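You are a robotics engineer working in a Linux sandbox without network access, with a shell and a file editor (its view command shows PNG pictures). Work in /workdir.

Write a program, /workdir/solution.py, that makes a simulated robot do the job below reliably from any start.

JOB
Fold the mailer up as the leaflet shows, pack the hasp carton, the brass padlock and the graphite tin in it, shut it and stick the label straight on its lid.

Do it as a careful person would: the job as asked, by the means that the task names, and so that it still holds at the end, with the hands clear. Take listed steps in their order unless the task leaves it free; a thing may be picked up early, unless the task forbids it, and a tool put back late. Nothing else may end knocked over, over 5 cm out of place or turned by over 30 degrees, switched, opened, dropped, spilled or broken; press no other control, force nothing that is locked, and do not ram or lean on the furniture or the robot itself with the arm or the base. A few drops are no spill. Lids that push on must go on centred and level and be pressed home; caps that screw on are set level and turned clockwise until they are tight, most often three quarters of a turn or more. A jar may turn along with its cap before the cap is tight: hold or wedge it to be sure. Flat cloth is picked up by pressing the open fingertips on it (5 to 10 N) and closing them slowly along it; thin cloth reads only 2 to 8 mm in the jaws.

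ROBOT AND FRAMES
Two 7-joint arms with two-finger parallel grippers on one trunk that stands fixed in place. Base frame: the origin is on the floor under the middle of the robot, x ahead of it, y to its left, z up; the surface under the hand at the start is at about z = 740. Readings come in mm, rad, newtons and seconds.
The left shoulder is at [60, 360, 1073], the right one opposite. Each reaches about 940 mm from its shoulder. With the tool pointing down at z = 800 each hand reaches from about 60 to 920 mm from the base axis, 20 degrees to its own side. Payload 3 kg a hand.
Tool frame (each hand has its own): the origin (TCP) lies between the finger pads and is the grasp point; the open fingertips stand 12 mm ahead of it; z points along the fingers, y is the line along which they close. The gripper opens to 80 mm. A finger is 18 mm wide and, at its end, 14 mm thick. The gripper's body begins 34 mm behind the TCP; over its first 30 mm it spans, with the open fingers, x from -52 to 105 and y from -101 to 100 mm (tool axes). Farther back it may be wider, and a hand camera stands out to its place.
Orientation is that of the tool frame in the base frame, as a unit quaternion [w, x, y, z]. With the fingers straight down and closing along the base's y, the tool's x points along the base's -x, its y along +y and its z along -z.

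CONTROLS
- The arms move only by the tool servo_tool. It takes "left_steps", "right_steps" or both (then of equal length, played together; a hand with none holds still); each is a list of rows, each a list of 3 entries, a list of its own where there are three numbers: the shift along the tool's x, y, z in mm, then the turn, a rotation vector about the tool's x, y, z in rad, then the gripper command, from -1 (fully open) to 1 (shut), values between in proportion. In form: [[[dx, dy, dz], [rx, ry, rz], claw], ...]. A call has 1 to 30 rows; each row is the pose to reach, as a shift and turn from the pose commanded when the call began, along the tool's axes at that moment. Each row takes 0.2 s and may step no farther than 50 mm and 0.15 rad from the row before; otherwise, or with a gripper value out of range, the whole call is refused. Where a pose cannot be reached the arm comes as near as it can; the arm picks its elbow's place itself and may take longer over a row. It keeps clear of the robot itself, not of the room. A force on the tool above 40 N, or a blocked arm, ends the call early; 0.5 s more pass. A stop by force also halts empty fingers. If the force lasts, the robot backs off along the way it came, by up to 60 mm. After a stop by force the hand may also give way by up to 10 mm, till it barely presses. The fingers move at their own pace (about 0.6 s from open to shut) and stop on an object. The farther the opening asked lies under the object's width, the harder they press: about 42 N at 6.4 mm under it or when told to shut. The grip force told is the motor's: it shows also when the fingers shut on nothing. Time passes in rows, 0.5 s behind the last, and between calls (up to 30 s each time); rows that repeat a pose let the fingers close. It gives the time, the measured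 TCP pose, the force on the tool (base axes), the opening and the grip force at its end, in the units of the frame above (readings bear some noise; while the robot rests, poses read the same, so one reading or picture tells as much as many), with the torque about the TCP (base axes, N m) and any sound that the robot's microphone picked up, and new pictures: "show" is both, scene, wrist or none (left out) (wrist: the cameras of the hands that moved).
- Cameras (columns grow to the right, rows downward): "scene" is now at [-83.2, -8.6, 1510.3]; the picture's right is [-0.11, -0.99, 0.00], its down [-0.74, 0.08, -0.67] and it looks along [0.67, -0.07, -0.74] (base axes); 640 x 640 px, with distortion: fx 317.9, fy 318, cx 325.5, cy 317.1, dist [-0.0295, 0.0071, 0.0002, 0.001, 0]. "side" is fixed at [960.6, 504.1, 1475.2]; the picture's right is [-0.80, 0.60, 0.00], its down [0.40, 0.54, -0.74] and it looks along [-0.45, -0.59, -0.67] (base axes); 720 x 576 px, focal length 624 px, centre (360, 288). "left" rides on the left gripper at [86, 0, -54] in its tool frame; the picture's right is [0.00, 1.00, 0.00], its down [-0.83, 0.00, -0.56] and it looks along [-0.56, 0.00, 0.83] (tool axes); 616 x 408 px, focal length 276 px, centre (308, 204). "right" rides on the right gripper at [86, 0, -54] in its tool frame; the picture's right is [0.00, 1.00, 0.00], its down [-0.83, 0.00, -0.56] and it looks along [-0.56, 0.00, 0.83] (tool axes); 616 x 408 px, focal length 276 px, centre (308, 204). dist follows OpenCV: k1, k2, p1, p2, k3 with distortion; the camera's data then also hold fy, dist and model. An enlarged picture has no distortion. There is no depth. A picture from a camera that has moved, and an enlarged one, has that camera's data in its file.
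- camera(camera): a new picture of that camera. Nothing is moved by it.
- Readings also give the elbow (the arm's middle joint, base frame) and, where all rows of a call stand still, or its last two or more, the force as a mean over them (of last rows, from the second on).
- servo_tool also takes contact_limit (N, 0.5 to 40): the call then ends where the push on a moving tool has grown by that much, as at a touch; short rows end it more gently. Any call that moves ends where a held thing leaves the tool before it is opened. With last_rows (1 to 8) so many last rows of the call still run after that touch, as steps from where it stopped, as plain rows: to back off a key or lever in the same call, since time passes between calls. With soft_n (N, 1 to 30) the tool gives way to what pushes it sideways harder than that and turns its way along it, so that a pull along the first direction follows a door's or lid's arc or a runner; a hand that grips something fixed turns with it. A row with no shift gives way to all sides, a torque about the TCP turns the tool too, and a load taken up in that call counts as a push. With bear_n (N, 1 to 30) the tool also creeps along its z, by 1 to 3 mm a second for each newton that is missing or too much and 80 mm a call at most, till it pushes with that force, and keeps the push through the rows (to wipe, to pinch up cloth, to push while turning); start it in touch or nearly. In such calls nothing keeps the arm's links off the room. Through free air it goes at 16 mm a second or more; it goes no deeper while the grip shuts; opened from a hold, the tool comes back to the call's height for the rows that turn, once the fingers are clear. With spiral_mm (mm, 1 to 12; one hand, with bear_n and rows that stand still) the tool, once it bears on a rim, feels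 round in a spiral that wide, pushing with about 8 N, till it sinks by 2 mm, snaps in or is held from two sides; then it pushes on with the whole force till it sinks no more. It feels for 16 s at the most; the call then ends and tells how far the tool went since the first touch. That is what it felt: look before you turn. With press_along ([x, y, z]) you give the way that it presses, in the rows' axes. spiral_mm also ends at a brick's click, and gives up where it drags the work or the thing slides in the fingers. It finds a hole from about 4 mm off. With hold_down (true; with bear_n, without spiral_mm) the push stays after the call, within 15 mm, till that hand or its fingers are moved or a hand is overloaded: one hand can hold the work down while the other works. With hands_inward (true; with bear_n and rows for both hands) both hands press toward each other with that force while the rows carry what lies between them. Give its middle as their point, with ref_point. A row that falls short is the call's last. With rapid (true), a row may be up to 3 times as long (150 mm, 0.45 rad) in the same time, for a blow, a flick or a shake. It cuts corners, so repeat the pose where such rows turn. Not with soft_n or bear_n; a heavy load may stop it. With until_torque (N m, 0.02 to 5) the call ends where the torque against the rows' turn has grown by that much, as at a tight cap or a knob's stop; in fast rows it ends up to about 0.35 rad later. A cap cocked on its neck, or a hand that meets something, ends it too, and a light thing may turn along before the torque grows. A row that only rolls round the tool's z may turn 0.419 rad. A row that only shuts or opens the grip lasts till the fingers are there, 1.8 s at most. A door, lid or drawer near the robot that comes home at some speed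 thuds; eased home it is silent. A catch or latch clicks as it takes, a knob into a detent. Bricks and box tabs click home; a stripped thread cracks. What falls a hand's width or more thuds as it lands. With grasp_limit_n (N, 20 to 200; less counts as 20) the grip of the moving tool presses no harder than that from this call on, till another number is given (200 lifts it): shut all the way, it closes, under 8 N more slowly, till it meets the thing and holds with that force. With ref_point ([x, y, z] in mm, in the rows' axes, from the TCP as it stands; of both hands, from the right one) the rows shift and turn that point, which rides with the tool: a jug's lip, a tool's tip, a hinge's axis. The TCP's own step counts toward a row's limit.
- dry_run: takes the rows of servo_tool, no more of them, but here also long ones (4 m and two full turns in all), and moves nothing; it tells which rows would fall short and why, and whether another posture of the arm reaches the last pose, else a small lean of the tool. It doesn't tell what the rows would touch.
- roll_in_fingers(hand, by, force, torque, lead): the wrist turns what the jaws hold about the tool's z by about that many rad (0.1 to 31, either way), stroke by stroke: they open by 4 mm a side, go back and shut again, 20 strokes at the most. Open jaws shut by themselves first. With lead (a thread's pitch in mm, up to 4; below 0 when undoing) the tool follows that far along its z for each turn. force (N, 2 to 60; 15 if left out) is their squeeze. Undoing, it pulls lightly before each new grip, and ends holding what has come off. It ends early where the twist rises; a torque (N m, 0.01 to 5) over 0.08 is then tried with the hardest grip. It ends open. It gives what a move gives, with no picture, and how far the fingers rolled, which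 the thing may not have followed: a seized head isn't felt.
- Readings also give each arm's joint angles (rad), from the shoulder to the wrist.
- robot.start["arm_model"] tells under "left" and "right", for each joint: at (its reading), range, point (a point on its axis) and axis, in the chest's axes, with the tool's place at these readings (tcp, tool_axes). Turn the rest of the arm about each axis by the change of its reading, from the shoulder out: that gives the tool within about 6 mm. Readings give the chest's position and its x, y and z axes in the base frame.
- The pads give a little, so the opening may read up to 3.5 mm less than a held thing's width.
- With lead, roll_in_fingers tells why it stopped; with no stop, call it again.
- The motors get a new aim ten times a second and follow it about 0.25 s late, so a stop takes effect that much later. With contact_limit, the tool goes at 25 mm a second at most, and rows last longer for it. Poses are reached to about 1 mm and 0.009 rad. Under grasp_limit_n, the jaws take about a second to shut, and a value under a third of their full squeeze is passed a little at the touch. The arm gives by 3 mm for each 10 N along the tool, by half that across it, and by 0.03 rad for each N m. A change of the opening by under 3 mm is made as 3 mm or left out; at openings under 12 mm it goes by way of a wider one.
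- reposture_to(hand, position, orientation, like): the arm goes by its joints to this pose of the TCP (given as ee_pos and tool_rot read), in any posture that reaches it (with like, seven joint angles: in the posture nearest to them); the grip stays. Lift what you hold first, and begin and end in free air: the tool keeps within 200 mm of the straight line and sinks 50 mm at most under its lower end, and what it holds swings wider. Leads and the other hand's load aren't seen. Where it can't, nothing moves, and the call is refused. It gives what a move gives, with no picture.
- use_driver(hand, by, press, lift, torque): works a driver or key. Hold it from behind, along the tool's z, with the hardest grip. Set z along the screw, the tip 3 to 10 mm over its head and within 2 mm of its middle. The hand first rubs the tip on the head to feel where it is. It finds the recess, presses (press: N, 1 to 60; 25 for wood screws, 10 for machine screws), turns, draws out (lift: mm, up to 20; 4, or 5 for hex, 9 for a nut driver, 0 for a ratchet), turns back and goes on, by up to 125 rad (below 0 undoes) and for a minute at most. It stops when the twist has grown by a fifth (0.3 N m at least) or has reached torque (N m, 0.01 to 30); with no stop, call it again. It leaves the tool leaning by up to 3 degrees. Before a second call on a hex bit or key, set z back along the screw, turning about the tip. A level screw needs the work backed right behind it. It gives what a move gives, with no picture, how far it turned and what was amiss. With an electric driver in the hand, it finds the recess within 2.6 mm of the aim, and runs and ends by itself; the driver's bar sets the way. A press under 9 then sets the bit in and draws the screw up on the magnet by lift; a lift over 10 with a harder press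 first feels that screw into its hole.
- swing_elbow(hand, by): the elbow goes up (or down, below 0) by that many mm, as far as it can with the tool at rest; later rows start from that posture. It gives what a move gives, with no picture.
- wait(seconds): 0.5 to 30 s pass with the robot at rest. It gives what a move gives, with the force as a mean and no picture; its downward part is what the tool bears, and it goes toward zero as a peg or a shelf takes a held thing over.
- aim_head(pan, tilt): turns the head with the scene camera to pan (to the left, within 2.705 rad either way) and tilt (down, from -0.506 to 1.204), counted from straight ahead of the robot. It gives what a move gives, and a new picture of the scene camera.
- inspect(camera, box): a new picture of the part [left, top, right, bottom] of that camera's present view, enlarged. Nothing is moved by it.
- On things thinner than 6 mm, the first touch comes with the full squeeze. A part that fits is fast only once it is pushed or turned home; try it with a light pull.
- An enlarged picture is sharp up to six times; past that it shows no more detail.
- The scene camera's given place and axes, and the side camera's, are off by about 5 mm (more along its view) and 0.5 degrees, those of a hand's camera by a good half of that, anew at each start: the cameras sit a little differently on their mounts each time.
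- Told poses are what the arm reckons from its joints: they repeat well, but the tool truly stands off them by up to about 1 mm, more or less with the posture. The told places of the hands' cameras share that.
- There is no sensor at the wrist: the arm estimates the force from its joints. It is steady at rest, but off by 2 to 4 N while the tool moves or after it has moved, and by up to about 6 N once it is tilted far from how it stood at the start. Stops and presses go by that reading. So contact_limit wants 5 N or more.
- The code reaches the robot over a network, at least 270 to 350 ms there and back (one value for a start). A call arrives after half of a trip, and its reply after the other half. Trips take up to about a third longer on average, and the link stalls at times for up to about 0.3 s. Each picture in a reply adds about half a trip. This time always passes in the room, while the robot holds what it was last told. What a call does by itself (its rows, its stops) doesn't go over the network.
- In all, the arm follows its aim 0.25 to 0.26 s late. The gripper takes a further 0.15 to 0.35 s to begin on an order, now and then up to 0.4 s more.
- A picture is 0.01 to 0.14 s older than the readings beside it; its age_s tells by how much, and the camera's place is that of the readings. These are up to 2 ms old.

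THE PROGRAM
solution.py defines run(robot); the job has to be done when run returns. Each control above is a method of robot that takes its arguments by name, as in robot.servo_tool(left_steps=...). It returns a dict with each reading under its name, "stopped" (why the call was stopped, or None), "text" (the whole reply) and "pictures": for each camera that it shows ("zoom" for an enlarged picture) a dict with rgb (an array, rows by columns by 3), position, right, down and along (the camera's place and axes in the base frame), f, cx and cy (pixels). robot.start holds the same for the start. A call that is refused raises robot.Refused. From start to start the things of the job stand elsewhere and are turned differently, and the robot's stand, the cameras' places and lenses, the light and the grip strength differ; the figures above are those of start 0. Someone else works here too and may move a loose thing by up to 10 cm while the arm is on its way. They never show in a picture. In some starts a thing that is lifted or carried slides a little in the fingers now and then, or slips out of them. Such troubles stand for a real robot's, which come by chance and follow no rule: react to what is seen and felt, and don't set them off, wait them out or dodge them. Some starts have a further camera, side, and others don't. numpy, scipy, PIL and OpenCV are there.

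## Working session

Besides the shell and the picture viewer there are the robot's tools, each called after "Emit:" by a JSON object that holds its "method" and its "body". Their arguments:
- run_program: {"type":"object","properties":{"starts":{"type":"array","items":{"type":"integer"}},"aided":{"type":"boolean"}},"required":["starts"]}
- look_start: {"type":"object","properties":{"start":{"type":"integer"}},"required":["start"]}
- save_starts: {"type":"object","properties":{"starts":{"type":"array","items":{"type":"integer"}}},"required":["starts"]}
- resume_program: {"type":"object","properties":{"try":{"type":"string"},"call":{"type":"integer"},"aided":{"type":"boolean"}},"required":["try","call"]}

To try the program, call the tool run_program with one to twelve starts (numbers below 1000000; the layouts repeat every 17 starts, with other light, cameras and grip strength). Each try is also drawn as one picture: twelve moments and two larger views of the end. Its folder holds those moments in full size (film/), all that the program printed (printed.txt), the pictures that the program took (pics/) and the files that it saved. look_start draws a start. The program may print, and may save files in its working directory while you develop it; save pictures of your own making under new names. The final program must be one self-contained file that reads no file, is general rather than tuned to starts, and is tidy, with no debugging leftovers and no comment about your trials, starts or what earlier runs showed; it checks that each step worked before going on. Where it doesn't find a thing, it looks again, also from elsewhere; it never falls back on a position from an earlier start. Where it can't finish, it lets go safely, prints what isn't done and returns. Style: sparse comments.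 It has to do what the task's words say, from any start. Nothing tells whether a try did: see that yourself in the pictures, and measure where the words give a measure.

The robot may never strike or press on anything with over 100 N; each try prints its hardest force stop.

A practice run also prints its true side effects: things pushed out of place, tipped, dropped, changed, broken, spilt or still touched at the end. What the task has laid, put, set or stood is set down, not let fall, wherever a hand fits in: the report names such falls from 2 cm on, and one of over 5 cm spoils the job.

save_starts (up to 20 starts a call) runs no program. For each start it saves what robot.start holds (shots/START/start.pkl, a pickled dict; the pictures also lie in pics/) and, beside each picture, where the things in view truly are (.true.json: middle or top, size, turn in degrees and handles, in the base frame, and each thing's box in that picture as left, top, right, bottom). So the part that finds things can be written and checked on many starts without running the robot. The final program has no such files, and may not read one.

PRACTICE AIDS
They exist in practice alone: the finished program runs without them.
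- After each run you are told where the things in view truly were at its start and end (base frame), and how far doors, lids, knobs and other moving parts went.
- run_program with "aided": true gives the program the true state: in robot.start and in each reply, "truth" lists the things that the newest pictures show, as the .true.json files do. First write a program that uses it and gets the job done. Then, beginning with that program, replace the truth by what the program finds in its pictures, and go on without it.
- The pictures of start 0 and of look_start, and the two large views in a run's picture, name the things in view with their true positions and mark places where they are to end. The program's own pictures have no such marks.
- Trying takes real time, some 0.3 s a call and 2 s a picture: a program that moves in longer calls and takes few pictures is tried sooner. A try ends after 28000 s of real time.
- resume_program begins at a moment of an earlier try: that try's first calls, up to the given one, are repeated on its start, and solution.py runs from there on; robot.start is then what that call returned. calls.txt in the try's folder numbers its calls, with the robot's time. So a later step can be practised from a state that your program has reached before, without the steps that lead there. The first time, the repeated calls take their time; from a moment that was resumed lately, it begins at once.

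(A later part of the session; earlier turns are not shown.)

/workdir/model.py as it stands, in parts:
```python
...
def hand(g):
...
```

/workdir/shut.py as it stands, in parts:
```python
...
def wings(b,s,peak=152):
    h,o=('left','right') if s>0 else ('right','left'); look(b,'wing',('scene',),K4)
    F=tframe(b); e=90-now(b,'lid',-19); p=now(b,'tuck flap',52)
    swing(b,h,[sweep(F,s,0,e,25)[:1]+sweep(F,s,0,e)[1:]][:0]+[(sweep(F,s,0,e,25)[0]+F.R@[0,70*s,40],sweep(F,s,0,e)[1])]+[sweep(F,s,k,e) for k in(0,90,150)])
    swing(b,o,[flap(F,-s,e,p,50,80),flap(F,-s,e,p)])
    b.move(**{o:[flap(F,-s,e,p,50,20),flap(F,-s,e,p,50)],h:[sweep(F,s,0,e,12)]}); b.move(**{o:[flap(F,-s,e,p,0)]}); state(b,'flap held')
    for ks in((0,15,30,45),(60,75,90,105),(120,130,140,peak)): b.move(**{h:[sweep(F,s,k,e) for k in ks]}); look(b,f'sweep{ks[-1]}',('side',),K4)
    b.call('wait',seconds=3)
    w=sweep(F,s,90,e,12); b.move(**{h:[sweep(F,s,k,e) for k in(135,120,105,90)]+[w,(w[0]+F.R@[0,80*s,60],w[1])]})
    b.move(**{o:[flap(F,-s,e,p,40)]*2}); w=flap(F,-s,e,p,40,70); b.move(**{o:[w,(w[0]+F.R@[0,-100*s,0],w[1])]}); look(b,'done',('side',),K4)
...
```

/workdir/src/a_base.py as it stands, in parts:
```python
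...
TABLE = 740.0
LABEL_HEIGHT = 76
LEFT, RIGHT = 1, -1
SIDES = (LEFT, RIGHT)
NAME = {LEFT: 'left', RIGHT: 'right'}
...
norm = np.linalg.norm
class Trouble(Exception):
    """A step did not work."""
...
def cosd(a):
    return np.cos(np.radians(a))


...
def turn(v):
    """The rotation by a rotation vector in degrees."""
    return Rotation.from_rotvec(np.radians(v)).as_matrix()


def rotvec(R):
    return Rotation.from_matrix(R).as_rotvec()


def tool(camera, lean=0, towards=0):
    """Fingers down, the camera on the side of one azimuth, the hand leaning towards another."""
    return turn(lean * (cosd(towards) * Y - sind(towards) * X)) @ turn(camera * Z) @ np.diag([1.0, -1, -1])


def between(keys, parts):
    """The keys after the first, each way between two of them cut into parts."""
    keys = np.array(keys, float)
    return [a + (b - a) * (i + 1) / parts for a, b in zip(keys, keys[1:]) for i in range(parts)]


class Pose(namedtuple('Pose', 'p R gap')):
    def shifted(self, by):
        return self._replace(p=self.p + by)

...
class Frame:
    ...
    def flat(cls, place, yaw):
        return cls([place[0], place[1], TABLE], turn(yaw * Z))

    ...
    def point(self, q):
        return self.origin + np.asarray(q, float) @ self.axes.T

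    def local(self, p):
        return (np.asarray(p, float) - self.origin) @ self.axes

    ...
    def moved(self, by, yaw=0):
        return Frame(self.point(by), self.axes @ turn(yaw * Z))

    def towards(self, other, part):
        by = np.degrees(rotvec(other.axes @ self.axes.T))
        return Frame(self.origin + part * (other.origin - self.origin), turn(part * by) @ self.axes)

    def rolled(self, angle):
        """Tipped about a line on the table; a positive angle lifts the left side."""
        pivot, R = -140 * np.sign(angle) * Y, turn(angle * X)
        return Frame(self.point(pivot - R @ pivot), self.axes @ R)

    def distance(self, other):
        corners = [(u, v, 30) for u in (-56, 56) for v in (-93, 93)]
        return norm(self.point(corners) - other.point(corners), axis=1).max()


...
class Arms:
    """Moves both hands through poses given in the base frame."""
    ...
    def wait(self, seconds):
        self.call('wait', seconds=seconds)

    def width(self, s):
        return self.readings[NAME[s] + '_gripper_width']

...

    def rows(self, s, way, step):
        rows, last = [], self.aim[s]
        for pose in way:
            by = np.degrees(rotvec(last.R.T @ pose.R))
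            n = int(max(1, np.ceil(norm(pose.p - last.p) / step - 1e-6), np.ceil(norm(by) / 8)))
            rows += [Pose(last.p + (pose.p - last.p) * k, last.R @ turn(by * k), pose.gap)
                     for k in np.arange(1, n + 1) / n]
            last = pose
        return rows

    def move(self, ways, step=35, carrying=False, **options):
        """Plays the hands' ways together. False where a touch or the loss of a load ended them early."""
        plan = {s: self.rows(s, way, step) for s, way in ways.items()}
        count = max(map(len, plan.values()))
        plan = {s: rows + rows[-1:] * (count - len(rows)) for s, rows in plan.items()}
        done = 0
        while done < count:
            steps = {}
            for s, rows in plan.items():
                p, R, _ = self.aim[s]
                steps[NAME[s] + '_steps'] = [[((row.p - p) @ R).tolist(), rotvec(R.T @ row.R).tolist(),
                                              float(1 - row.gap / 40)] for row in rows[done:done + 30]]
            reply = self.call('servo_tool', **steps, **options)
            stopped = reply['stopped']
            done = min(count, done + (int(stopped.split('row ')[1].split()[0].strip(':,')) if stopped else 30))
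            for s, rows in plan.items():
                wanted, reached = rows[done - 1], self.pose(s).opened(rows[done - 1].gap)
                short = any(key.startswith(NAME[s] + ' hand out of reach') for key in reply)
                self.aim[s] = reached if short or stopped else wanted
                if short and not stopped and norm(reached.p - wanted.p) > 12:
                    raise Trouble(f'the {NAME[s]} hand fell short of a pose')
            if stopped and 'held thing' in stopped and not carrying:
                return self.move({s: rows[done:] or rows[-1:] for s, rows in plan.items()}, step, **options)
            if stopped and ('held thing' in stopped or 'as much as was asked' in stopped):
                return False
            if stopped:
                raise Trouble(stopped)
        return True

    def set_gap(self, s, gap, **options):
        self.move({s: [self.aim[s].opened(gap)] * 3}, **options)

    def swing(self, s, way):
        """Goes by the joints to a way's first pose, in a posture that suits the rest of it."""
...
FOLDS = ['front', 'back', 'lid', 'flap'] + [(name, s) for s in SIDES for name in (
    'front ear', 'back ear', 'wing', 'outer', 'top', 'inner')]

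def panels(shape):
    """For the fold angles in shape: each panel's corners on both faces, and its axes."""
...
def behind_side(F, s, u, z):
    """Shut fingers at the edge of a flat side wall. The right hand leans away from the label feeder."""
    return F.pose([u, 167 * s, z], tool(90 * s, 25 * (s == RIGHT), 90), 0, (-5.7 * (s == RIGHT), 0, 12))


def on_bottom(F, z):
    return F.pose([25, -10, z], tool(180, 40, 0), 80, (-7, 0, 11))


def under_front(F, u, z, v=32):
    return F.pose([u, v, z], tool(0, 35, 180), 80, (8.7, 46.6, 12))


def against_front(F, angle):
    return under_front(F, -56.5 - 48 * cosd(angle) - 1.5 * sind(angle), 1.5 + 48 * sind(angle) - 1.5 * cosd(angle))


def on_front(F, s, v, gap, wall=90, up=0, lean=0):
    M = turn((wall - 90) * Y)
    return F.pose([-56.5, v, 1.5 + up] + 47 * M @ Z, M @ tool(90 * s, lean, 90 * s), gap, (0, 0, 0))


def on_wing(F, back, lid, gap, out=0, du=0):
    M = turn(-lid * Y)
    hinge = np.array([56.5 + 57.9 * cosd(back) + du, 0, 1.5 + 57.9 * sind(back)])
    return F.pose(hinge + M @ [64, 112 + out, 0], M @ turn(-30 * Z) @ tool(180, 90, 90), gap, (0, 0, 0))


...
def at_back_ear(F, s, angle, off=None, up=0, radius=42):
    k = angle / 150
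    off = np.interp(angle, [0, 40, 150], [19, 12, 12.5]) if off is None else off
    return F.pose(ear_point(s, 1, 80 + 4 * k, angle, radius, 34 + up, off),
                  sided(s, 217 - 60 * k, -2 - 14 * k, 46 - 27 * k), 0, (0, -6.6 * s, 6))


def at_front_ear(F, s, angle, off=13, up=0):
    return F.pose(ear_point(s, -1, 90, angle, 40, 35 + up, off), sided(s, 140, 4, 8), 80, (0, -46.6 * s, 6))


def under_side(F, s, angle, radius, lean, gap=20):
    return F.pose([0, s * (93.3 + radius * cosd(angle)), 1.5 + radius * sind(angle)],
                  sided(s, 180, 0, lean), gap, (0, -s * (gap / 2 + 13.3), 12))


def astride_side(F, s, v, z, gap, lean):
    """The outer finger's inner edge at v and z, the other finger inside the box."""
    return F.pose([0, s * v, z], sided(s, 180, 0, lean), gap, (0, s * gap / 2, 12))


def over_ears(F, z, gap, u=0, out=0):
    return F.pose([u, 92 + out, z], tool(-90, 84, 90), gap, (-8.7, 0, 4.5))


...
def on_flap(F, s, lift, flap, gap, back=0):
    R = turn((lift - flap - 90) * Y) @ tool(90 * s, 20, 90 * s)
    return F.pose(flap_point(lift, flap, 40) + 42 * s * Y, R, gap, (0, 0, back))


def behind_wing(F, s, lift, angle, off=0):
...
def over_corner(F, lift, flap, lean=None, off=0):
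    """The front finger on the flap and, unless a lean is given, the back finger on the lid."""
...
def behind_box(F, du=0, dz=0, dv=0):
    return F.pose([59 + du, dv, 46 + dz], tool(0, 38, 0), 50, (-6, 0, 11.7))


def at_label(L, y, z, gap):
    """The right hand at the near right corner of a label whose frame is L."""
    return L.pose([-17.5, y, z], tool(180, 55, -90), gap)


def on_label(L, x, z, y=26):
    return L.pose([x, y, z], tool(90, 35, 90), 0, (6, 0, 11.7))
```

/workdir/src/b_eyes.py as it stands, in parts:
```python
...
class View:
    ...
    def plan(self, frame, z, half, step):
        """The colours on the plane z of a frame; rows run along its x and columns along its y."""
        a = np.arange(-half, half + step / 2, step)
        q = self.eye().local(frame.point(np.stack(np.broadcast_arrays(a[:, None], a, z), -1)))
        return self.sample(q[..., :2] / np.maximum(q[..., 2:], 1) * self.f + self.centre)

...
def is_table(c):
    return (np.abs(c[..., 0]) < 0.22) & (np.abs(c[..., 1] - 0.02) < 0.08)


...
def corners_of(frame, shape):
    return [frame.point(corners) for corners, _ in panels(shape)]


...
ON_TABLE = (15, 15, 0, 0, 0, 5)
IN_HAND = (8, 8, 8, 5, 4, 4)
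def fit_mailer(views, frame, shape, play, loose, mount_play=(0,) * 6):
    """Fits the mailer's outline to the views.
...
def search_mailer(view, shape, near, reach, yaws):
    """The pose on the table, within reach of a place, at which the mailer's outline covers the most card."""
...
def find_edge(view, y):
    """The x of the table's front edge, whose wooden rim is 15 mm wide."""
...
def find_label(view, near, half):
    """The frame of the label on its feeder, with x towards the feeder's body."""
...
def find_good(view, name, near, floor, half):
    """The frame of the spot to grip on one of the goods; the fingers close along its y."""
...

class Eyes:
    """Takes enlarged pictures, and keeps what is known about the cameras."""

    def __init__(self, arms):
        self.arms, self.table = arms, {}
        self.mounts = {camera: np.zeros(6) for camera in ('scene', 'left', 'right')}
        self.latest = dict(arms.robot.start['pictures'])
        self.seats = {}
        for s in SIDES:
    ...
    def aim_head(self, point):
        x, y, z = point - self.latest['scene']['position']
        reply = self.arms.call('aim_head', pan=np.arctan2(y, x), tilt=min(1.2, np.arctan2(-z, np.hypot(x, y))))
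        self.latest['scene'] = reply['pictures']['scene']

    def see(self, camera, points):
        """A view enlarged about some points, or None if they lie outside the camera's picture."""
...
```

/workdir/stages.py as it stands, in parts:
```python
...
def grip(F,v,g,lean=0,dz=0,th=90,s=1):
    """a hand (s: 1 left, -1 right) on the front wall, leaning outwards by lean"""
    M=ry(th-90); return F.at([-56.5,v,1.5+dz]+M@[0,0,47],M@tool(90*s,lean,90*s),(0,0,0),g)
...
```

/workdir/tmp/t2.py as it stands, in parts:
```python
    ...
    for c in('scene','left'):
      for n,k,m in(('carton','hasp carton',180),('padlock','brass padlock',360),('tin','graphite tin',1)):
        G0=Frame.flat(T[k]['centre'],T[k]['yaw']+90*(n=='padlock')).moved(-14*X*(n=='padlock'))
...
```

```bash
cd /workdir; cat > src/c_job.py <<'E'


# ---------------------------------------------------------------- the job

# Folding the back wall by the lid: roll, back wall, lid's slope, slack along u, front wall.
BACK_FOLD = np.array([(36, 0, 0, 0, 80), (34, 10, 16, -1, 80), (30, 22, 30, -2, 80), (24, 42, 48, -3, 80),
                      (15, 62, 60, -3, 78), (6, 80, 70, -4, 74), (1, 98, 78, -5, 70), (0, 115, 86, -5, 65),
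                      (0, 128, 92, -5, 61), (0, 138, 96, -5, 58), (0, 145, 98, -5, 57)], float)
# Creasing a side wall: roll, its angle, radius of the finger, lean of the hand.
SIDE_FOLD = [(26, -9, 116, 60), (24, 10, 112, 58), (21, 30, 108, 54), (18, 50, 102, 48), (14, 65, 100, 42),
             (8, 80, 100, 38), (0, 94, 100, 35)]
SIDE_RISE = [(38, 135, 28), (42, 110, 30), (54, 102, 32), (66, 100, 35), (80, 100, 35), (92, 100, 35)]
Good = namedtuple('Good', 'title width force u v z roll')
GOODS = {'carton': Good('hasp carton', 36, 20, 2, -47, 18.5, -14),
         'padlock': Good('brass padlock', 40, 40, 6, 45, 18.5, 14),
         'tin': Good('graphite tin', 44, 40, 6, -3, 25, 0)}
Hold = namedtuple('Hold', 'side v lean wall roll frame')


class Job:
    def __init__(self, robot):
        self.arms = Arms(robot)
        self.eyes = Eyes(self.arms)
        self.box = self.place = Frame.flat((500, -80), 0)
        self.shape = dict.fromkeys(FOLDS, 0.0)
        self.holder = self.edge = self.room = self.label = self.load = None

    # ------------------------------------------------------------ looking

    def views(self, frame):
        points = np.concatenate(corners_of(frame, self.shape))
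        return [view for view in (self.eyes.see(camera, points) for camera in self.eyes.mounts) if view]

    def look(self, folded={}):
        """Finds the mailer on the table anew; folded holds the angles expected of folds that were just made."""
        self.shape.update(folded)
        loose = {k: 12 if k in folded else 2 for k in FOLDS}
        for elsewhere in (False, True):
            views = self.views(self.box)
            fit = fit_mailer(views, self.box, self.shape, ON_TABLE, loose)
            if not sound(fit):
                wide = self.eyes.see('scene', self.box.point([(-330, -330, 0), (330, 330, 0), (-330, 330, 0)]))
                found = search_mailer(wide, self.shape, self.box.origin, 150, self.box.yaw + np.arange(-48, 49, 4))
                fit = max(fit, fit_mailer(self.views(found), found, self.shape, ON_TABLE, loose),
                          key=lambda f: f.length)
            if sound(fit):
                self.box, self.shape = fit.frame, fit.shape
                return self.box
            if not elsewhere:
                self.clear_hands()
        raise Trouble('the mailer is not to be seen as expected')

    def look_in_hand(self):
        """Where the tipped mailer hangs in the holding hand."""
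        s, roll = self.holder.side, self.holder.roll
        self.check_pinch(s, 'front wall')
        wanted, low = self.box.rolled(roll), -np.sign(roll)
        bent = max(self.shape['outer', low], abs(roll) * 0.63)
        fit = fit_mailer(self.views(wanted), wanted, {**self.shape, ('outer', low): bent}, IN_HAND,
                         dict.fromkeys(FOLDS, 5))
        if not sound(fit) or fit.frame.distance(wanted) > 12:
            raise Trouble('the mailer slipped in the fingers')
        return fit.frame

    def survey(self):
        """Finds the flat mailer and the table's edge, and measures the cameras' places on it."""
        self.eyes.aim_head(self.box.origin)
        self.clear_hands()
        area = [(x, y, TABLE) for x in (260, 860) for y in (-620, 460)]
        scene = self.eyes.see('scene', area)
        found = search_mailer(scene, self.shape, self.box.origin, 270, range(-60, 61, 4))
        self.box = fit_mailer([scene], found, self.shape, ON_TABLE, {}).frame
        self.clear_hands()
        views, points = self.views(self.box), np.concatenate(corners_of(self.box, self.shape))
        for camera, v, z in ((130, 170, 210), (180, 130, 260)):
            self.arms.move({s: [Frame.flat(self.box.origin, 0).pose([10, v * s, z], tool(camera * s), 80)]
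                            for s in SIDES})
            views += [self.eyes.see(NAME[s], points) for s in SIDES]
        self.clear_hands()
        views.append(self.eyes.see('scene', points))
        fit = fit_mailer(views, self.box, self.shape, ON_TABLE, {}, (3, 3, 4, 0.4, 0.4, 0.4))
        if fit.share < 0.85 or fit.length < 4000:
            raise Trouble('the flat mailer was not seen well')
        self.box = fit.frame
        self.eyes.mounts.update(fit.mounts)
        scene = self.eyes.see('scene', area)
        self.edge = find_edge(scene, self.box.origin[1])
        if self.edge is None:
            raise Trouble("the table's edge was not seen")
        self.room = Room(scene, self.box, self.edge)

    # ------------------------------------------------------------ coming and going

    def parking(self, s, R, gap):
        x, y, _ = self.box.origin
        return Pose(np.array([np.clip(x, 440, 520), y + 320 * s, TABLE + 450]) + 150 * R[:, 2], R, gap)

    def ready(self, s, way):
        """Turns a hand, high beside the mailer, to suit a way."""
        now = self.arms.aim[s]
        parked = self.parking(s, now.R, way[0].gap)
        if norm(parked.p - now.p) > 15:
            self.arms.move({s: [parked]}, step=45)
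        if len(way) > 1 or norm(rotvec(now.R.T @ way[0].R)) > 0.1:
            self.arms.swing(s, [self.parking(s, way[0].R, way[0].gap)] + way)

    def park(self, s):
        self.ready(s, [self.parking(s, tool(90 * s), self.arms.aim[s].gap)])

    def withdraw(self, s):
        """Opens a little, backs out along the fingers and parks."""
        pose = self.arms.aim[s]
        if pose.p[2] < TABLE + 280:
            if pose.gap < 20:
                self.arms.set_gap(s, min(80, self.arms.width(s) + 20))
            back = self.arms.aim[s].shifted(-65 * pose.R[:, 2])
            self.arms.move({s: [back, back.shifted(40 * Z)]}, step=25)
        self.park(s)

    def clear_hands(self):
        for s in SIDES:
            if not self.holder or s != self.holder.side:
                self.withdraw(s)
        self.let_go()

    def approach(self, ways):
        """Brings hands to the first poses of their ways, and looks again from there."""
        for s, way in ways.items():
            self.ready(s, way(self.box))
        for _ in range(3):
            before = self.box
            self.arms.move({s: way(before)[:1] for s, way in ways.items()})
            if self.look().distance(before) < 8:
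                return self.box
        raise Trouble('the mailer does not stay in its place')

    def check_pinch(self, s, part, low=1.5, high=5):
        if not low < self.arms.width(s) < high:
            raise Trouble(f'the {NAME[s]} hand does not hold the {part}')

    # ------------------------------------------------------------ holding the mailer by its front wall

    def holding(self, roll, wall=None):
        s, v, lean, usual, _, frame = self.holder
        return on_front(frame.rolled(roll), s, v, 0, wall or usual, lean=lean)

    def hold(self, s, v=72, lean=0, wall=90):
        """Pinches the front wall and slides the mailer to the working place."""
        if self.holder and self.holder[:2] == (s, s * v):
            return
        self.let_go()
        rest = self.shape['front']

        def grip(F, gap, up=0, part=0):
            return on_front(F, s, s * v, gap, rest + part * (wall - rest), up, lean)

        F = self.approach({s: lambda F: [grip(F, 50, 55), grip(F, 50), grip(self.place.rolled(-26 * s), 0, 0, 1)]})
        self.arms.move({s: [grip(F, 50, 30), grip(F, 50)]}, step=15)
        self.arms.set_gap(s, 0, grasp_limit_n=200)
        self.check_pinch(s, 'front wall')
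        self.holder = Hold(s, s * v, lean, wall, 0, self.place)
        self.arms.move({s: [grip(F.towards(self.place, k), 0, 0, k) for k in np.arange(1, 5) / 4]}, step=12)
        self.box, self.shape['front'] = self.place, wall
        if self.look().distance(self.place) > 9 or not self.holder:
            raise Trouble('the mailer is not held squarely')

    def tip(self, roll):
        """Rolls the held mailer so that one side comes off the table."""
        s, start = self.holder.side, self.holder.roll
        self.holder = self.holder._replace(roll=roll)
        if roll != start:
            self.arms.move({s: [self.holding(r) for r in np.linspace(start, roll, 7)[1:]]})
        return self.look_in_hand()

    def let_go(self):
        """Lays the held mailer flat, lets its front wall spring back and parks the hand."""
        if not self.holder:
            return
        s, roll = self.holder.side, self.holder.roll
        way = [self.holding(r) for r in np.linspace(roll, 0, 7)[1:]] * bool(roll)
        if ('inner', RIGHT) not in self.locked():
            way.append(self.holding(0, 80))
            self.shape['front'] = 80
        self.holder = None
        if way:
            self.arms.move({s: way}, contact_limit=12)
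        self.withdraw(s)

    def locked(self):
        return [k for k in FOLDS if k[0] == 'inner' and self.shape[k] > 78]

    # ------------------------------------------------------------ folding

    def push_to_edge(self):
        """Squares the flat mailer to the table's edge, with its front wall standing out over it."""
        for _ in range(4):
            F = self.box
            if abs(F.origin[0] - self.edge - 78) < 9 and abs(F.yaw) < 4:
                return
            goal = self.room.place(F, [self.edge + 78], F.origin[1], 30)
            ends = {s: np.sign(F.local(F.point(100 * s * Y) * 2 - goal.point(100 * s * Y))[0] + 3) for s in SIDES}
            F = self.approach({s: lambda F, s=s: [behind_side(F, s, 78 * ends[s], z) for z in (110, 0)]
                               for s in SIDES})
            self.arms.move({s: [behind_side(F, s, 78 * ends[s], z) for z in (40, 12)] for s in SIDES})
            self.arms.move({s: [behind_side(F, s, 78 * ends[s], 0.3)] * 2 for s in SIDES}, step=4)
            self.arms.move({s: [behind_side(F.towards(goal, k), s, 66.8 * ends[s], 0.3) for k in np.arange(9) / 8]
                            for s in SIDES}, step=12)
            self.arms.move({s: [behind_side(goal, s, 70 * ends[s], z) for z in (1, 110)] for s in SIDES})
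            self.box = goal
            self.look()
        raise Trouble("the mailer does not come square to the table's edge")

    def fold_front(self):
        self.push_to_edge()
        self.clear_hands()
        move = self.arms.move

        def under(F):
            return [under_front(F, *k) for k in ((-110, 140, 142), (-132, 30), (-128, -14), (-108, -14))]

        F = self.approach({RIGHT: lambda F: [on_bottom(F, 110), on_bottom(F, 0)],
                           LEFT: lambda F: under(F) + [against_front(F, 90), against_front(F, 143)]})
        if abs(F.origin[0] - self.edge - 78) > 14 or abs(F.yaw) > 6:
            raise Trouble("the mailer has left the table's edge")
        move({RIGHT: [on_bottom(F, 7)]})
        move({RIGHT: [on_bottom(F, -1)]}, step=3)
        move({LEFT: under(F)[1:]})
        move({LEFT: [under_front(F, u, z) for u, z in ((-105, -9), (-103, -3), (-100, 5), (-96, 14), (-92, 24))]
              + [against_front(F, a) for a in (*range(45, 136, 10), 143)]}, step=8)
        self.arms.wait(6)
        move({LEFT: [against_front(F, a) for a in (125, 110, 95, 80, 65, 55)]
              + [under_front(F, -100, 80, 62), under_front(F, -60, 160, 190)]})
        move({RIGHT: [on_bottom(F, 15), on_bottom(F, 150)]})
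        for s in SIDES:
            self.park(s)
        self.look({'front': 80})
        if self.shape['front'] < 60:
            raise Trouble('the front wall does not stand')
        self.place = self.room.place(self.box, np.arange(self.edge + 78, 560, 10), -70, 160)

    def fold_back(self):
        """The left hand takes the lid by its wing and drives the back wall over with it."""
        self.hold(RIGHT, -60, -10, 80)
        F, back = self.box, max(0, self.shape['back'])
        first = [np.interp(back, BACK_FOLD[:, 1], column) for column in BACK_FOLD.T]
        first[2] = back + self.shape['lid']
        keys = [first] + [k for k in BACK_FOLD if k[1] > back + 5]

        def both(keys):
            return {LEFT: [on_wing(F.rolled(k[0]), k[1], k[2], 0, du=k[3]) for k in keys],
                    RIGHT: [self.holding(k[0], k[4]) for k in keys]}

        self.ready(LEFT, [on_wing(F.rolled(first[0]), *first[1:3], 80, 90)] + both(keys[::3])[LEFT])
        G = self.tip(first[0])
        self.arms.move({LEFT: [on_wing(G, *first[1:3], 80, out) for out in (90, 0)]})
        self.arms.set_gap(LEFT, 0)
        self.check_pinch(LEFT, 'lid wing')
        self.holder = self.holder._replace(roll=0)
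        self.arms.move(both(between(keys, 3)), step=49)
        self.arms.wait(6)
        self.arms.move(both(between([keys[-1], (0, 78, 60, 0, 80)], 10)), step=49)
        self.arms.set_gap(LEFT, 60)
        self.clear_hands()
        self.look({'back': 74, 'lid': -19})
        if self.shape['back'] < 62:
            raise Trouble('the back wall does not stand')

    def fold_ears(self, s):
        self.hold(-s)
        sweep, retreat = range(0, 151, 15), (135, 120, 105, 90)

        def behind(G):
            return ([at_back_ear(G, s, 0, 26, up, radius) for up, radius in ((70, 130), (10, 75), (0, 42))]
                    + [at_back_ear(G, s, a) for a in sweep])

        G = self.box.rolled(26 * s)
        self.ready(s, behind(G)[::3] + [at_front_ear(G, s, 0), at_front_ear(G, s, 150)])
        G = self.tip(26 * s)
        self.arms.move({s: behind(G)})
        self.arms.wait(4)
        self.arms.move({s: [at_back_ear(G, s, a) for a in retreat]
                        + [at_back_ear(G, s, 80, 16), at_back_ear(G, s, 80, 20, 35), at_front_ear(G, s, 0, 22, 50)]})
        self.shape['back ear', s] = 85
        G = self.still_in_hand(G)
        self.arms.move({s: [at_front_ear(G, s, 0, 22)] + [at_front_ear(G, s, a) for a in sweep]})
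        self.arms.wait(4)
        self.arms.move({s: [at_front_ear(G, s, a) for a in retreat]
                        + [at_front_ear(G, s, 80, 16), at_front_ear(G, s, 80, 20, 70)]})
        self.shape['front ear', s] = 85
        self.park(s)
        self.still_in_hand(G)

    def still_in_hand(self, before):
        now = self.look_in_hand()
        if now.distance(before) > 8:
            raise Trouble('the mailer slipped in the fingers')
        return now

    def crease_side(self, s):
        """Bends a side wall up, so that a finger can get under it afterwards."""
        self.hold(-s)
        F, keys = self.box, between(SIDE_FOLD, 3)

        def under(G):
            return [under_side(G, s, *k) for k in ((40, 190, 40), (15, 170, 55), (-12, 150, 60), (-9, 116, 60))]

        self.ready(s, under(F.rolled(26 * s))[::3] + [under_side(F, s, *SIDE_RISE[-1])])
        self.arms.move({s: under(self.tip(26 * s))})
        self.holder = self.holder._replace(roll=0)
        self.arms.move({s: [under_side(F.rolled(k[0] * s), s, *k[1:]) for k in keys],
                        -s: [self.holding(k[0] * s) for k in keys]}, step=49)
        self.arms.wait(2)
        self.arms.move({s: [under_side(F, s, *k) for k in SIDE_RISE[::-1]]})
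        self.withdraw(s)
        self.look({('outer', s): 46})
        if self.shape['outer', s] < 36:
            raise Trouble(f'the {NAME[s]} wall is not creased')

    def clamp_ears(self):
        """The left hand presses the left ears down, which draws the front and back walls upright."""
        self.let_go()
        F = self.approach({LEFT: lambda F: [over_ears(F, 110, 80, 0, 40), over_ears(F, 53, 50)]})
        self.arms.move({LEFT: [over_ears(F, 80, 80, 0, 20), over_ears(F, 68, 80)]})
        keys = ((59, 80, 3), (57.5, 72, 2), (56, 63, 1), (54.5, 54, 0), (53, 50, 0))
        self.arms.move({LEFT: [over_ears(F, *k) for k in keys for _ in range(3)]}, step=4)
        self.shape.update(front=88, back=87)

    def lock_side(self, s):
        """Rolls a side wall over the ears and squeezes its tabs into their slots."""
        if s == RIGHT:
            self.clamp_ears()
        else:
            self.hold(RIGHT)
        move = self.arms.move

        def rise(F):
            if self.shape['top', s] > 25:
                return [astride_side(F, s, *k) for k in ((175, 100, 80, 35), (150, 62, 80, 35), (135, 45, 80, 35))]
            return ([under_side(F, s, 36, 190, 28)] + [under_side(F, s, *k) for k in SIDE_RISE]
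                    + [under_side(F, s, 105, 97, 35, 35)])

        F = self.approach({s: lambda F: rise(F)[::3] + [astride_side(F, s, 98, 26, 18, -12)]})
        move({s: rise(F)}, step=15)
        self.shape.update({('outer', s): 70, ('top', s): 45, ('inner', s): 50})
        roof = between([(105, 49.5, 50, 35), (96, 47, 50, 35), (95.5, 42, 50, 20), (95.5, 34, 42, 8)], 4)
        move({s: [astride_side(F, s, *k) for k in [(105, 49.5, 50, 35)] + roof]}, step=6)
        for k in ((95.5, 27, 32, 0), (97, 26, 24, -10), (98, 26, 18, -12), (98, 27, 14, -10), (95.5, 22, 11, 0)):
            move({s: [astride_side(F, s, *k)] * 3}, step=5, swivel=3.5)
        move({s: [astride_side(F, s, 95.5, 8, 11, 0)]}, step=3, contact_limit=14)
        move({s: [astride_side(F, s, 95, 24, 11, 0)] + [astride_side(F, s, 95, 24, 0, 0)] * 3}, step=5)
        self.check_pinch(s, 'locked side wall', 7, 12.5)
        self.shape.update({k: 90 for k in ('front', 'back', ('front ear', s), ('back ear', s), ('outer', s),
                                           ('top', s), ('inner', s))})
        if s == RIGHT:
            move({LEFT: [over_ears(F, 80, 50), over_ears(F, 100, 50, 0, 50)]})
        move({s: [astride_side(F, s, 100, z, 24, 0) for z in (26, 26, 26, 110)]})
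        self.park(s)
        if s == RIGHT:
            self.park(LEFT)
        self.look()

    def lift(self):
        """How far the lid stands above shut."""
        return 180 - self.shape['back'] - self.shape['lid']

    def crease_flap(self):
        self.hold(RIGHT)
        start, peak, rest = (self.lift(), self.shape['flap']), (150, 100), (122, 52)
        F = self.approach({LEFT: lambda F: [on_flap(F, LEFT, *start, 50, 80), on_flap(F, LEFT, *start, 0),
                                            on_flap(F, LEFT, *peak, 0)]})
        start = self.lift(), self.shape['flap']
        self.arms.move({LEFT: [on_flap(F, LEFT, *start, 50, back) for back in (20, 0)]})
        self.arms.set_gap(LEFT, 0)
        self.check_pinch(LEFT, 'tuck flap')
        self.arms.move({LEFT: [on_flap(F, LEFT, *k, 0) for k in between([start, peak], 12)]})
        self.arms.wait(1)
        self.arms.move({LEFT: [on_flap(F, LEFT, *k, 0) for k in between([peak, rest], 6)]})
        self.arms.set_gap(LEFT, 40)
        self.clear_hands()
        self.look({'lid': -27, 'flap': 50})
        if self.shape['flap'] < 35:
            raise Trouble('the tuck flap is not creased')

    # ------------------------------------------------------------ packing

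    def find_near(self, camera, name, near, half, floors=(9,)):
        """One of the goods in a new picture, and the height that it is taken to lie at."""
        square = near.point([(x, y, 10) for x in (-half, half) for y in (-half, half)])
        view = self.eyes.see(camera, square)
        return view and find_good(view, name, near, floors[0], half)

    def search_good(self, name):
        for v, u in ((330, 50), (200, -60), (420, 200), (100, 0)):
            near = Frame.flat(self.place.point([u, v, 0]), 0)
            found = self.find_near('scene', name, near, 200)
            if not found:
                self.arms.move({LEFT: [near.pose([0, 0, 300], tool(135), 60)]})
                found = self.find_near('left', name, near, 200)
            if found:
                return found
        raise Trouble(f'the {GOODS[name].title} was not found')

    def pack(self, name):
        good, move = GOODS[name], self.arms.move
        self.let_go()

        def grip(spot, z, gap=good.width + 20):
            camera = (spot.yaw - 45) % 180 + 45
            return Frame.flat(spot.origin, 0).pose(z * Z, tool(camera), gap, (0, 0, 6))

        def put(up, gap=0):
            u = good.u - 14 * (name == 'padlock' and cosd(spot.yaw - (spot.yaw - 45) % 180 - 45) < 0)
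            return self.box.pose([u, good.v, good.z + up], turn(good.roll * X) @ tool(180), gap, (0, 0, 6))

        spot = self.search_good(name)
        self.ready(LEFT, [grip(spot, 110), grip(spot, 17), put(0)])
        for _ in range(3):
            move({LEFT: [grip(spot, 110)]})
            before, spot = spot, self.find_near('left', name, Frame.flat(spot.origin, 0), 110)
            if not spot:
                raise Trouble(f'the {good.title} is no longer where it was seen')
            if norm(spot.origin - before.origin) < 15:
                break
        self.look()
        move({LEFT: [grip(spot, 110), grip(spot, 40)]})
        if not move({LEFT: [grip(spot, 17)]}, step=8, contact_limit=8):
            raise Trouble(f'the fingers met something beside the {good.title}')
        self.arms.set_gap(LEFT, 0, grasp_limit_n=good.force)
        self.check_pinch(LEFT, good.title, good.width - 4, good.width + 3)
        via = self.box.pose([-10, 200, 100], tool(170), 0)
        if not move({LEFT: [grip(spot, 40, 0), grip(spot, 95, 0), via, put(75)]}, step=25, carrying=True):
            raise Trouble(f'the {good.title} slipped from the fingers')
        self.check_pinch(LEFT, good.title, good.width - 4, good.width + 3)
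        move({LEFT: [put(22)]}, step=18, carrying=True)
        move({LEFT: [put(0)]}, step=6, carrying=True, contact_limit=8)
        self.arms.set_gap(LEFT, good.width + 5)
        move({LEFT: [put(up, good.width + 5) for up in (30, 130)]})
        inside = self.find_near('left', name, self.box, 110, (3,))
        self.park(LEFT)
        if not inside or np.any(np.abs(self.box.local(inside.origin)[:2]) > (45, 72)):
            raise Trouble(f'the {good.title} is not in the mailer')

    # ------------------------------------------------------------ shutting

    def fold_wing(self, s):
        """One hand steadies the lid by its flap while the other sweeps a wing in."""
        def sweep(F, angles, off=0):
            return [behind_wing(F, s, self.lift(), a, off) for a in angles]

        def steady(F, gap, back=0):
            return on_flap(F, -s, self.lift(), self.shape['flap'], gap, back)

        F = self.approach({s: lambda F: [sweep(F, [0], 25)[0].shifted(F.axes @ [0, 70 * s, 40])] + sweep(F, (0, 150)),
                           -s: lambda F: [steady(F, 50, 80), steady(F, 0)]})
        self.arms.move({-s: [steady(F, 50, 20), steady(F, 50)], s: sweep(F, [0], 12)})
        self.arms.set_gap(-s, 0, grasp_limit_n=200)
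        self.check_pinch(-s, 'tuck flap')
        self.arms.move({s: sweep(F, (*range(0, 121, 15), 130, 140, 152))})
        self.arms.wait(3)
        clear = sweep(F, [90], 12)[0]
        self.arms.move({s: sweep(F, (135, 120, 105, 90)) + [clear, clear.shifted(F.axes @ [0, 80 * s, 60])]})
        self.arms.set_gap(-s, 40)
        self.arms.move({-s: [steady(F, 40, 70)]})
        for side in SIDES:
            self.park(side)
        self.look({('wing', s): 88})
        if self.shape['wing', s] < 72:
            raise Trouble(f'the {NAME[s]} wing is not folded')

    def shut(self):
        """The left hand bends the flap in behind the front wall while the right one backs the mailer."""
        move = self.arms.move

        def push(F, lifts, off=0):
            return [over_corner(F, lift, self.shape['flap'] + 5, 8, off) for lift in lifts]

        def backing(F):
            return [behind_box(F, *k) for k in ((40, 190, -290), (40, 80, -160), (20, 10, -60), (10,), (3,), ())]

        F = self.approach({LEFT: lambda F: [push(F, [self.lift()], 12)[0].shifted(40 * Z), over_corner(F, 34, 108)],
                           RIGHT: backing})
        move({LEFT: push(F, [self.lift()], 12)})
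        move({LEFT: push(F, np.linspace(self.lift(), 55, 8)) + [over_corner(F, 45, 58)]}, step=12)
        move({LEFT: [over_corner(F, 41, 68)]}, step=5)
        move({RIGHT: backing(F)[1:]})
        for k in ((38, 80), (36, 95), (34, 111), (28, 111), (21, 107)):
            move({LEFT: [over_corner(F, *k)]}, step=5)
        self.arms.set_gap(LEFT, 64)
        move({LEFT: [self.arms.aim[LEFT].shifted(F.axes @ [-10, 0, 50])]})
        move({RIGHT: backing(F)[3::-1]})
        move({LEFT: [F.pose([-38, 0, z], tool(180), 60) for z in (130, 100)]})
        move({LEFT: [F.pose([-38, 0, z], tool(180), 60) for z in (64, 61, 59)]}, step=4, contact_limit=20)
        self.arms.wait(5)
        move({LEFT: [F.pose([-38, 0, z], tool(180), 60) for z in (75, 150)]})
        for s in SIDES:
            self.park(s)
        self.look({'lid': 90, 'flap': 90})
        if self.lift() > 5:
            raise Trouble('the lid does not stay shut')

    # ------------------------------------------------------------ labelling

    def label_near(self, camera, near, half):
        view = self.eyes.see(camera, near.point([(x, y, LABEL_HEIGHT) for x in (-half, half) for y in (-half, half)]))
        return view and find_label(view, near, half)

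    def search_label(self):
        for u, v in ((60, -340), (160, -240), (0, -450)):
            near = Frame.flat(self.place.point([u, v, 0]), 0)
            found = self.label_near('scene', near, 260)
            if not found:
                self.arms.move({RIGHT: [near.pose([0, 0, 330], tool(-135), 32)]})
                found = self.label_near('right', near, 260)
            if found:
                return found
        raise Trouble('the label was not found')

    def take_label(self):
        """Pinches the label's near right corner and peels it off the feeder."""
        move, G = self.arms.move, self.search_label()
        self.ready(RIGHT, [G.pose([0, 0, 200], tool(180), 32), at_label(G, -22, 80, 32),
                           at_label(self.box, -42, 73, 0)])
        for _ in range(3):
            move({RIGHT: [G.pose([0, 0, 200], tool(180), 32)]})
            before, G = G, self.label_near('right', G, 110)
            if not G:
                raise Trouble('the label is no longer where it was seen')
            if norm(G.origin - before.origin) < 15:
                break
        move({RIGHT: [at_label(G, -80, 150, 32), at_label(G, -60, 80, 32)]})
        move({RIGHT: [at_label(G, -22, 80, 32)]}, step=12)
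        move({RIGHT: [at_label(G, -22, z, gap) for z, gap in ((80, 22), (81, 14), (82, 7), (82, 0)) for _ in (0, 1)]},
             grasp_limit_n=30)
        peel = ((-22, 86), (-21, 92), (-19, 100), (-16, 108), (-13, 116), (-13, 130))
        if not move({RIGHT: [at_label(G, *k, 0) for k in peel]}, step=3, contact_limit=8):
            raise Trouble('the label does not come off the feeder')
        move({RIGHT: [at_label(G, -22, 160, 0)]})
        self.label = G

    def stick_label(self):
        move = self.arms.move
        self.look()
        L = self.box.moved(-20 * Y)
        self.ready(LEFT, [on_label(L, 0, 150, 120), on_label(L, 0, 60)])
        move({RIGHT: [at_label(L, -26, 160, 0), at_label(L, -13, 110, 0)]}, step=25)
        move({RIGHT: [at_label(L, y, z, 0) for y, z in ((-13, 98), (-18, 88), (-21, 80), (-22, 73))]}, step=3)
        for x in (14, -14, 0):
            move({LEFT: [on_label(L, x, 80), on_label(L, x, 66)]})
            move({LEFT: [on_label(L, x, 52)]}, step=3, contact_limit=6)
            if x:
                move({LEFT: [on_label(L, x, 72)]})
        move({RIGHT: [at_label(L, -19, 77, 10)] * 3})
        move({RIGHT: [at_label(L, -42, 77, 10), at_label(L, -55, 80, 10)]}, step=3)
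        move({RIGHT: [at_label(L, -200, 190, 10)]})
        move({LEFT: [on_label(L, 0, 90), L.pose([0, 0, 110], tool(180), 0)]})
        for gap in (0, 26, 49):
            for x in (0, 16, -16):
                move({LEFT: [L.pose([x, 0, z], tool(180), gap) for z in (72, 72, 66, 62, 59, 56.5, 56.5, 56.5, 72)]})
        self.clear_hands()
        self.look()


def sound(fit):
    return fit.share > 0.7 and fit.length > 250


def steps_of(job):
    return [('find the flat mailer', job.survey),
            ('fold the front wall', job.fold_front),
            ('fold the back wall', job.fold_back),
            ('fold the left ears', lambda: job.fold_ears(LEFT)),
            ('fold the right ears', lambda: job.fold_ears(RIGHT)),
            ('crease the right wall', lambda: job.crease_side(RIGHT)),
            ('lock the right wall', lambda: job.lock_side(RIGHT)),
            ('crease the left wall', lambda: job.crease_side(LEFT)),
            ('lock the left wall', lambda: job.lock_side(LEFT)),
            ('crease the tuck flap', job.crease_flap),
            *((f'pack the {good.title}', lambda name=name: job.pack(name)) for name, good in GOODS.items()),
            ('fold the left wing', lambda: job.fold_wing(LEFT)),
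            ('fold the right wing', lambda: job.fold_wing(RIGHT)),
            ('shut the lid', job.shut),
            ('take the label', job.take_label),
            ('stick the label', job.stick_label)]
E
python3 - <<'E'
s=open('/workdir/src/b_eyes.py').read()
s=s.replace('''class Eyes:''','''class Room:
    """How much free table there is round the flat mailer."""
    STEP, HALF = 3, 600

    def __init__(self, view, box, edge):
        self.frame, self.edge = Frame.flat(box.origin, 0), edge
        free = np.uint8(is_table(view.plan(self.frame, 0, self.HALF, self.STEP)))
        free[:int((edge + 25 - box.origin[0] + self.HALF) / self.STEP)] = 1
        self.outline = np.concatenate([between(np.r_[c[:len(c) // 2], c[:1]], 6)
                                       for c, _ in panels(dict.fromkeys(FOLDS, 0))])
        blank = np.zeros_like(free)
        for panel in corners_of(box, dict.fromkeys(FOLDS, 0)):
            cv2.fillConvexPoly(blank, cv2.convexHull(self.cells(panel)[:, ::-1].copy()), 1)
        free = cv2.medianBlur(free | cv2.dilate(blank, np.ones((5, 5), np.uint8)), 5)
        self.distance = cv2.distanceTransform(free, cv2.DIST_L2, 5) * self.STEP

    def cells(self, points):
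        return np.int32(np.clip(self.frame.local(points)[:, :2] + self.HALF, 0, 2 * self.HALF) / self.STEP)

    def clearance(self, points):
        return self.distance[tuple(self.cells(points).T)].min()

    def place(self, box, xs, y, reach):
        """A place square to the table with room round it and on the way there, near x = 490 and that y."""
        def worth(goal):
            on_way = min(self.clearance(box.towards(goal, k).point(self.outline)) for k in (0.25, 0.5, 0.75))
            return (min(self.clearance(goal.point(self.outline)), 40) + min(on_way, 12) * 3
                    - 0.15 * norm(goal.origin[:2] - (490, y)))

        return max((Frame.flat((x, box.origin[1] + by), 0) for x in xs for by in range(-reach, reach + 1, 10)),
                   key=worth)


class Eyes:''')
open('/workdir/src/b_eyes.py','w').write(s)
s=open('/workdir/src/a_base.py').read()
s=s.replace("def rows(self, s, way, step):","def rows(self, s, way, step, swivel):").replace("np.ceil(norm(by) / 8)","np.ceil(norm(by) / swivel)")
s=s.replace("def move(self, ways, step=35, carrying=False, **options):","def move(self, ways, step=35, swivel=8, carrying=False, **options):").replace("self.rows(s, way, step) for","self.rows(s, way, step, swivel) for")
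s=s.replace("for s, rows in plan.items()}, step, **options)","for s, rows in plan.items()}, step, swivel,\n                                 **options)")
open('/workdir/src/a_base.py','w').write(s)
E
cat > src/d_run.py <<'E'


def attempt(job, step):
    """Tries a step up to three times; after a failure the hands let go and the mailer is looked for again."""
    for left in (2, 1, 0):
        try:
            step()
            return True
        except Trouble as trouble:
            print(trouble)
        try:
            job.clear_hands()
            if left and job.room:
                job.look()
        except Trouble as trouble:
            print(trouble)
    return False


def run(robot):
    job = Job(robot)
    steps = steps_of(job)
    for i, (_, step) in enumerate(steps):
        if not attempt(job, step):
            print('Not done:', '; '.join(title for title, _ in steps[i:]))
            return
    print('The mailer is folded, packed, shut and labelled.')
E
./build; python3 -c "import final"
```

```text
(no output)
```

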